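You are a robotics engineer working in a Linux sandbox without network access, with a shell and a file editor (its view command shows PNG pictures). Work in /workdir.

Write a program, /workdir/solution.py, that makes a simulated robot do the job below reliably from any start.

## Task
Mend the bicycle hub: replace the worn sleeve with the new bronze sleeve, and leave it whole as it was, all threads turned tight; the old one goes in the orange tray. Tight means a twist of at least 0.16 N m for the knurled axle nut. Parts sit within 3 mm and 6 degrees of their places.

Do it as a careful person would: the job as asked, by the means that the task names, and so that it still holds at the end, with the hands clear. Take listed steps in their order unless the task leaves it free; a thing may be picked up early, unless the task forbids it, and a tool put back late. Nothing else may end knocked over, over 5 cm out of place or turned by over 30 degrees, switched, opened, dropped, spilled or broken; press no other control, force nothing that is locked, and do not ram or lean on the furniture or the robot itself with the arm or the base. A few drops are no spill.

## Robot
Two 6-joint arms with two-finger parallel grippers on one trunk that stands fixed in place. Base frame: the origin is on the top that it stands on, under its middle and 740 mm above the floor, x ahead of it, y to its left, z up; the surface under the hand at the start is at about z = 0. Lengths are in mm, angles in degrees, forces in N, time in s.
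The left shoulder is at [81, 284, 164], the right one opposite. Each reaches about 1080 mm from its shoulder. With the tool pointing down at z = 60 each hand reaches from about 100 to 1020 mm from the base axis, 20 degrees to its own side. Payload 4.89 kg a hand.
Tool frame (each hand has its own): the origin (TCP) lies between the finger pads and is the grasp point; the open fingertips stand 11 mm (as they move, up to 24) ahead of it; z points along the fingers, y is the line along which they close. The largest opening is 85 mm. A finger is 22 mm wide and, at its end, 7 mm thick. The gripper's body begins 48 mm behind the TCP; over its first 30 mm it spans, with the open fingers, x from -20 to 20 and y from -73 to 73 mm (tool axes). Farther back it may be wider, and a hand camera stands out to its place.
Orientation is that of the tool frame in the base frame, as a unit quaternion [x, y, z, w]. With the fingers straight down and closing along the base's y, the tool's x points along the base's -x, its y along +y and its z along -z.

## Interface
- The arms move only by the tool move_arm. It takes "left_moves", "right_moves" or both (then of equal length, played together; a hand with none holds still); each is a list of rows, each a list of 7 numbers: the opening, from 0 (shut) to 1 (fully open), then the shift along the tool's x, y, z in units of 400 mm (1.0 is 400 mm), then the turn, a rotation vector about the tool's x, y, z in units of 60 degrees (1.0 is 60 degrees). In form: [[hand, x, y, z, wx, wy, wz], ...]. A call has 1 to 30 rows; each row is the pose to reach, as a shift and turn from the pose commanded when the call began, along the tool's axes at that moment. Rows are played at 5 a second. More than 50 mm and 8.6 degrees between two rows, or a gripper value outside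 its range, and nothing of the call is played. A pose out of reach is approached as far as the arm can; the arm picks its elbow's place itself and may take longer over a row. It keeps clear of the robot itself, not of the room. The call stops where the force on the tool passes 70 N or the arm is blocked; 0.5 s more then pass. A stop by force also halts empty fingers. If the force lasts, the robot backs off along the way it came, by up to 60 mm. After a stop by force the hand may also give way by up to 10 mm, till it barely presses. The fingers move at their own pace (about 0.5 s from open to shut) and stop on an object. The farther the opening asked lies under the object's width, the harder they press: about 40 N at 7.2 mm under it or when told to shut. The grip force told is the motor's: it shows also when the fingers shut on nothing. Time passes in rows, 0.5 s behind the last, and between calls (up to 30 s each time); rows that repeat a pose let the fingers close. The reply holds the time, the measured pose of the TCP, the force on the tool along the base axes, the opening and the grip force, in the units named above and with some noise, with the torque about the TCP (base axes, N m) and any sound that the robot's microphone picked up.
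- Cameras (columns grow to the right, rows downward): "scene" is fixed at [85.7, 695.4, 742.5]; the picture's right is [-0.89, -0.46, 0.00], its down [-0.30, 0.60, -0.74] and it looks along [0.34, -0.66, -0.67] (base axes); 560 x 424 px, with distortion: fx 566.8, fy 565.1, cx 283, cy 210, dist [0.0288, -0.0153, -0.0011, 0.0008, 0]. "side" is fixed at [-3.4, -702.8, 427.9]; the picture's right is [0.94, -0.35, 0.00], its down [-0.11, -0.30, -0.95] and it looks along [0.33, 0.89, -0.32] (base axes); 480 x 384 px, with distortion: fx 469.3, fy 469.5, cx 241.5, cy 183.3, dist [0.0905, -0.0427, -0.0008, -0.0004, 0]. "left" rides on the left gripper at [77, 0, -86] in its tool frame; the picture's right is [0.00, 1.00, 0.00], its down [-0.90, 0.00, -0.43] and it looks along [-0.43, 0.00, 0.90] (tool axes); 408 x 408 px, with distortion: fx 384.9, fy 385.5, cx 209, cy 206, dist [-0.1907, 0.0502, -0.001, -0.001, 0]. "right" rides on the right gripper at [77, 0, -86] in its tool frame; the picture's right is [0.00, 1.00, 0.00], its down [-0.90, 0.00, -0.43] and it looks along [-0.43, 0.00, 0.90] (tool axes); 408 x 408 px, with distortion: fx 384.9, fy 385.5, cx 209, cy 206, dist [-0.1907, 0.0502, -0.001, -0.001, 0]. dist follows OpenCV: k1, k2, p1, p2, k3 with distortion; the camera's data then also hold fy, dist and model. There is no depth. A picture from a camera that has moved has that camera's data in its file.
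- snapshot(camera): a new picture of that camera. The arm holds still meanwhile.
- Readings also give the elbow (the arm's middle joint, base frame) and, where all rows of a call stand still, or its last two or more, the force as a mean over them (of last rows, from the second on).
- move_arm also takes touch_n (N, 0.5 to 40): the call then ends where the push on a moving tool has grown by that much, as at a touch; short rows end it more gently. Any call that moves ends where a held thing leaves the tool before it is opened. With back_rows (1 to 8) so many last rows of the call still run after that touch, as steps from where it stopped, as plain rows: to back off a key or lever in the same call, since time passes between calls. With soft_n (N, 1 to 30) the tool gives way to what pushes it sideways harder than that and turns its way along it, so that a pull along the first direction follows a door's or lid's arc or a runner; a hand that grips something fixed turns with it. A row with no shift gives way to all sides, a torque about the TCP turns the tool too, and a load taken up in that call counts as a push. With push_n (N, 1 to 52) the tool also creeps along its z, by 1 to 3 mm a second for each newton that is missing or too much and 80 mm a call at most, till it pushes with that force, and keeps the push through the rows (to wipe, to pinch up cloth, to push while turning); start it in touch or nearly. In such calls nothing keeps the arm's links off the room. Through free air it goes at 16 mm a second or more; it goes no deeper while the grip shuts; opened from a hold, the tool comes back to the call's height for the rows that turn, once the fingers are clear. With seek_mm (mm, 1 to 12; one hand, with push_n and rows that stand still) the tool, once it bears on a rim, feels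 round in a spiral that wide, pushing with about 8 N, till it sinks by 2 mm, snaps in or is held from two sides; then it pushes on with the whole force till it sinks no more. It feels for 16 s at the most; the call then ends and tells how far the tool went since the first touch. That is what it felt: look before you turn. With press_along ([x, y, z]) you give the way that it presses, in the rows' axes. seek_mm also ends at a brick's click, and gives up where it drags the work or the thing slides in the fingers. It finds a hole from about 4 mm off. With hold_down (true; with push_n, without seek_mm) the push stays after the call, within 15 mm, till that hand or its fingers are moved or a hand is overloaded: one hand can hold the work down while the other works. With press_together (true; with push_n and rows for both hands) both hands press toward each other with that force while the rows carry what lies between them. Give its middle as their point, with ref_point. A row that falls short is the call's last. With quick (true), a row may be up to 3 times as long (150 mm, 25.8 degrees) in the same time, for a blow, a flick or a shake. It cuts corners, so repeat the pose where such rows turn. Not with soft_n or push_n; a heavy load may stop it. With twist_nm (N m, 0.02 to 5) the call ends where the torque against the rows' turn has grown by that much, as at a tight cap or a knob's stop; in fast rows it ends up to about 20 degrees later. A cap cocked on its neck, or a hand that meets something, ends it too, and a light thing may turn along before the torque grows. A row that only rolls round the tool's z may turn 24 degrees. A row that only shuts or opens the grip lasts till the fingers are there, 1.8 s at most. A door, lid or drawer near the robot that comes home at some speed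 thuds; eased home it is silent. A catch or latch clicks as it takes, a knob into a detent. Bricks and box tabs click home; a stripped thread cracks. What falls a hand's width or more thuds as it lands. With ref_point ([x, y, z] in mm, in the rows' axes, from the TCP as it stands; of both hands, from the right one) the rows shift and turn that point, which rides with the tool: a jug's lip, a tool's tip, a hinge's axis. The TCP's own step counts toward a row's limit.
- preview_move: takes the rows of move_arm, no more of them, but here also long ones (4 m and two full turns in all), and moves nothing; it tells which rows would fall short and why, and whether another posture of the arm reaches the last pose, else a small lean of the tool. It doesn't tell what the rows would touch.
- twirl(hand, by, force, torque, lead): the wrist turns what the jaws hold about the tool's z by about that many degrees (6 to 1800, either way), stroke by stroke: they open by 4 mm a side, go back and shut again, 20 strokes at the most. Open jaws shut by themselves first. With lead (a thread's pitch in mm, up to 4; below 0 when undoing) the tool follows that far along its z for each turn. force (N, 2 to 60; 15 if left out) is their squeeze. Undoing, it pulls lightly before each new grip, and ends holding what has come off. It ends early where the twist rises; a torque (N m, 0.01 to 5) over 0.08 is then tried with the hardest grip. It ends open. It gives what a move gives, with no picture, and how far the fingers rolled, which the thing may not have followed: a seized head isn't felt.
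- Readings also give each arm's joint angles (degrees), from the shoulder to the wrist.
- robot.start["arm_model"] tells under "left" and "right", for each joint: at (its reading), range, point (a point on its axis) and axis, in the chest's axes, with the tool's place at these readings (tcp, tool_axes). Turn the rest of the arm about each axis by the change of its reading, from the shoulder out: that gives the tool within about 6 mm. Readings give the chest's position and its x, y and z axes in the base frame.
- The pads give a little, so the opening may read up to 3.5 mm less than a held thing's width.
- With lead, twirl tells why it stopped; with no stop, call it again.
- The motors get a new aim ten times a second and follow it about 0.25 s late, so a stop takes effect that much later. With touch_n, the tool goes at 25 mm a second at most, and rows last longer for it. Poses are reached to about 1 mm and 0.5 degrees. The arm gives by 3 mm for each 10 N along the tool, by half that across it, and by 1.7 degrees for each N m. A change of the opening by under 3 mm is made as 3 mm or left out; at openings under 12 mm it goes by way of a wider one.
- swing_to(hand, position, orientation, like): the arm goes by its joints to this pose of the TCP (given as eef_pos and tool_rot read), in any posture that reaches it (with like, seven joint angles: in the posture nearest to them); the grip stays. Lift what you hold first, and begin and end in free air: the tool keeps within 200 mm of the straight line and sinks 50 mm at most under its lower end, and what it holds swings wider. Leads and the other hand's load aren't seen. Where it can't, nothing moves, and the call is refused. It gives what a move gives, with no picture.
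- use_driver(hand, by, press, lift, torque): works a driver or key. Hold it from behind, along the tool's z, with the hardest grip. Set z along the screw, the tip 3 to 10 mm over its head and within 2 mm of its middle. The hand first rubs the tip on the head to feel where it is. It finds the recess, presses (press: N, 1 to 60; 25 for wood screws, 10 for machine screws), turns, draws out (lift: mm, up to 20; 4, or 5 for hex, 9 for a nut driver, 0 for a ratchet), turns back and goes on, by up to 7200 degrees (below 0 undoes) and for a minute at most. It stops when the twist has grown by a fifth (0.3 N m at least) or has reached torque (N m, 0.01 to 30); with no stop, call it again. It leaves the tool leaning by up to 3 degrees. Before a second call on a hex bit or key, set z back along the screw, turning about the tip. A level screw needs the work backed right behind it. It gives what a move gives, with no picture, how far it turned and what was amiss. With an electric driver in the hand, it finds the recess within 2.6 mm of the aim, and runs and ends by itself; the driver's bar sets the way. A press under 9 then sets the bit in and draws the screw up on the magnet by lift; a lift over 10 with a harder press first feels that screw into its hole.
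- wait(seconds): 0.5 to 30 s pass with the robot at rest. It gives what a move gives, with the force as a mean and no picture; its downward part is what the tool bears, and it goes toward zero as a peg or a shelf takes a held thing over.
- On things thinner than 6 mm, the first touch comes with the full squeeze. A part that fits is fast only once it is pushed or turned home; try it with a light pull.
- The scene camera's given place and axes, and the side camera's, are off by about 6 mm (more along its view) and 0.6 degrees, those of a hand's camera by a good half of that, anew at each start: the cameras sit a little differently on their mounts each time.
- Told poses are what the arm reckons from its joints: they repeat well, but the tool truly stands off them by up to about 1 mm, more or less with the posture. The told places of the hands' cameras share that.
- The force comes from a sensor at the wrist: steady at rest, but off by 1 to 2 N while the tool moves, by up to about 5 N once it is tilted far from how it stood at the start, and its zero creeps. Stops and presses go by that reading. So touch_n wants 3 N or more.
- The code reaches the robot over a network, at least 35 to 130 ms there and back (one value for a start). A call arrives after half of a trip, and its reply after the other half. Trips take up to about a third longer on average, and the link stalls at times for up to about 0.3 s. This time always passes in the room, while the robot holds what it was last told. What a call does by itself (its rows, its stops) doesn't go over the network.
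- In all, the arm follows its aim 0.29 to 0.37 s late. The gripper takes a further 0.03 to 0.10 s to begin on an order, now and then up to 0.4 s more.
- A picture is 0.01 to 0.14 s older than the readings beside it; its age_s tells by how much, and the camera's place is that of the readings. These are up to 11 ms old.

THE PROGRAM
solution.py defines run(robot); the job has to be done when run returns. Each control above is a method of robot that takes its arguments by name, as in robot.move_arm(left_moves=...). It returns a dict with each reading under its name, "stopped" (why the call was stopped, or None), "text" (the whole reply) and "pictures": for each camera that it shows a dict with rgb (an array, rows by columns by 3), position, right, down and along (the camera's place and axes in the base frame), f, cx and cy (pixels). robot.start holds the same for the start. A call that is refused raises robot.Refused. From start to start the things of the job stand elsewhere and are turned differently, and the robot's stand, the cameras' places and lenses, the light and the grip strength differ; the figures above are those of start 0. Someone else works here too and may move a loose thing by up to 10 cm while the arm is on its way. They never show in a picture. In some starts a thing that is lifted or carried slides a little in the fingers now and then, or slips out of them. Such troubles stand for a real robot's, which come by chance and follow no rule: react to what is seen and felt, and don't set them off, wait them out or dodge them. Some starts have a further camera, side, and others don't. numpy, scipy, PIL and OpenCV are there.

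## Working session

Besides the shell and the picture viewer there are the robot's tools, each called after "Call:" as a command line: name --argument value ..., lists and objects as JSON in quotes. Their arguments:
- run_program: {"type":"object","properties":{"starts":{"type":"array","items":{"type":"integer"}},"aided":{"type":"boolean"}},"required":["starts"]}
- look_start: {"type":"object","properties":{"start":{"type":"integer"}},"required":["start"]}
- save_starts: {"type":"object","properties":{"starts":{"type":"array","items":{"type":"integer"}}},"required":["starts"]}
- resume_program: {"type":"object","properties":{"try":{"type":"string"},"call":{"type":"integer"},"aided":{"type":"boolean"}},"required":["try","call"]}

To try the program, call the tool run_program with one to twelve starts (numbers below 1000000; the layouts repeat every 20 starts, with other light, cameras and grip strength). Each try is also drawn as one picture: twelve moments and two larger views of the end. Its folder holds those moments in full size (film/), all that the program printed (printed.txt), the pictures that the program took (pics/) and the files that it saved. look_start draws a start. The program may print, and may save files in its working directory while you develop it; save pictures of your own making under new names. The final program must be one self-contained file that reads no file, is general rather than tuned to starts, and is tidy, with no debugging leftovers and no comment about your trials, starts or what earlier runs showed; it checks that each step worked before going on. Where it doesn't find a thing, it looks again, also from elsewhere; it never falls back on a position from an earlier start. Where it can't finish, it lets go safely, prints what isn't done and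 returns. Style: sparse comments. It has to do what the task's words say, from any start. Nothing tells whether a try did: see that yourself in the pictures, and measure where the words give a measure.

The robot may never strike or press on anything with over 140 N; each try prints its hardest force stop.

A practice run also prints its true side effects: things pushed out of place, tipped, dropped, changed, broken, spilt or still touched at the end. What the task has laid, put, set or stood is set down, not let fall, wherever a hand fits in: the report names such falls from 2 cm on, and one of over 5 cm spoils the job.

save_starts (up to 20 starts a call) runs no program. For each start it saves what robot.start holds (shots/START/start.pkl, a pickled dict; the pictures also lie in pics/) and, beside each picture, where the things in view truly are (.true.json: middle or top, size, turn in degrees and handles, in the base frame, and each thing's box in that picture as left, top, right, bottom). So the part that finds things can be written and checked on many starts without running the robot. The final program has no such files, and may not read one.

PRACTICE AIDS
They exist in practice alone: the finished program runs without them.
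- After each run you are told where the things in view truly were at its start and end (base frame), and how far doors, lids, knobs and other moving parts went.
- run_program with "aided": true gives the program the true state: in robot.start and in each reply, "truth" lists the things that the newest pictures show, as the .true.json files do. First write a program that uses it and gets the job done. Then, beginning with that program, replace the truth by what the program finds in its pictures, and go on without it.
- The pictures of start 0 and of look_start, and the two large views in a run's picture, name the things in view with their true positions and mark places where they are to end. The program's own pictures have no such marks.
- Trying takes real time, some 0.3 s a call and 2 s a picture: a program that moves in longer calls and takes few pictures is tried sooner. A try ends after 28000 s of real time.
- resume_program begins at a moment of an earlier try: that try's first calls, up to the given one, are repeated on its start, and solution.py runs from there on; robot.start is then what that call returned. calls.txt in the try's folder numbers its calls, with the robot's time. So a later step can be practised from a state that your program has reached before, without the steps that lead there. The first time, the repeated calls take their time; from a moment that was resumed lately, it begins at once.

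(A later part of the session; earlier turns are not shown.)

```bash
cd /workdir && cp tmp/solution_final.py solution.py && md5sum solution.py; awk '$1>=215 && $1<=235' runs/044_start574166/calls.txt
```

```text
dce9efbcc7bd0d53ae1ccff760f935da  solution.py
215 351.3 s snapshot
216 351.8 s preview_move
217 352.2 s preview_move
218 354.2 s move_arm
219 358.1 s move_arm
220 360.3 s move_arm
221 360.4 s preview_move
222 360.6 s preview_move
223 362.6 s move_arm
224 364.4 s move_arm
225 364.4 s snapshot
226 364.6 s preview_move
227 364.7 s preview_move
228 366.3 s move_arm
229 367.7 s move_arm
230 367.8 s snapshot
231 369.0 s preview_move
232 369.1 s preview_move
233 372.9 s move_arm
234 374.3 s move_arm
235 378.6 s move_arm
```

```bash
cd /workdir && cmp solution.py runs/044_start929171/solution.py && echo "final file = tested file"; R="runs/033_* runs/034_* runs/043_* runs/044_*"; for d in $R; do cat $d/printed.txt; echo; done | grep -c "hub is mended"; for d in $R; do cat $d/printed.txt; echo; done | grep -c slipped; for d in $R; do grep -l slipped $d/printed.txt; done | wc -l; grep -n "#" solution.py; grep -n "open(\|truth\|pickle\|imwrite" solution.py
```

```text
final file = tested file
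40
17
9
901:    # Moving
1017:    # Seeing
1270:    # Handling
1442:    # The steps of the job
```

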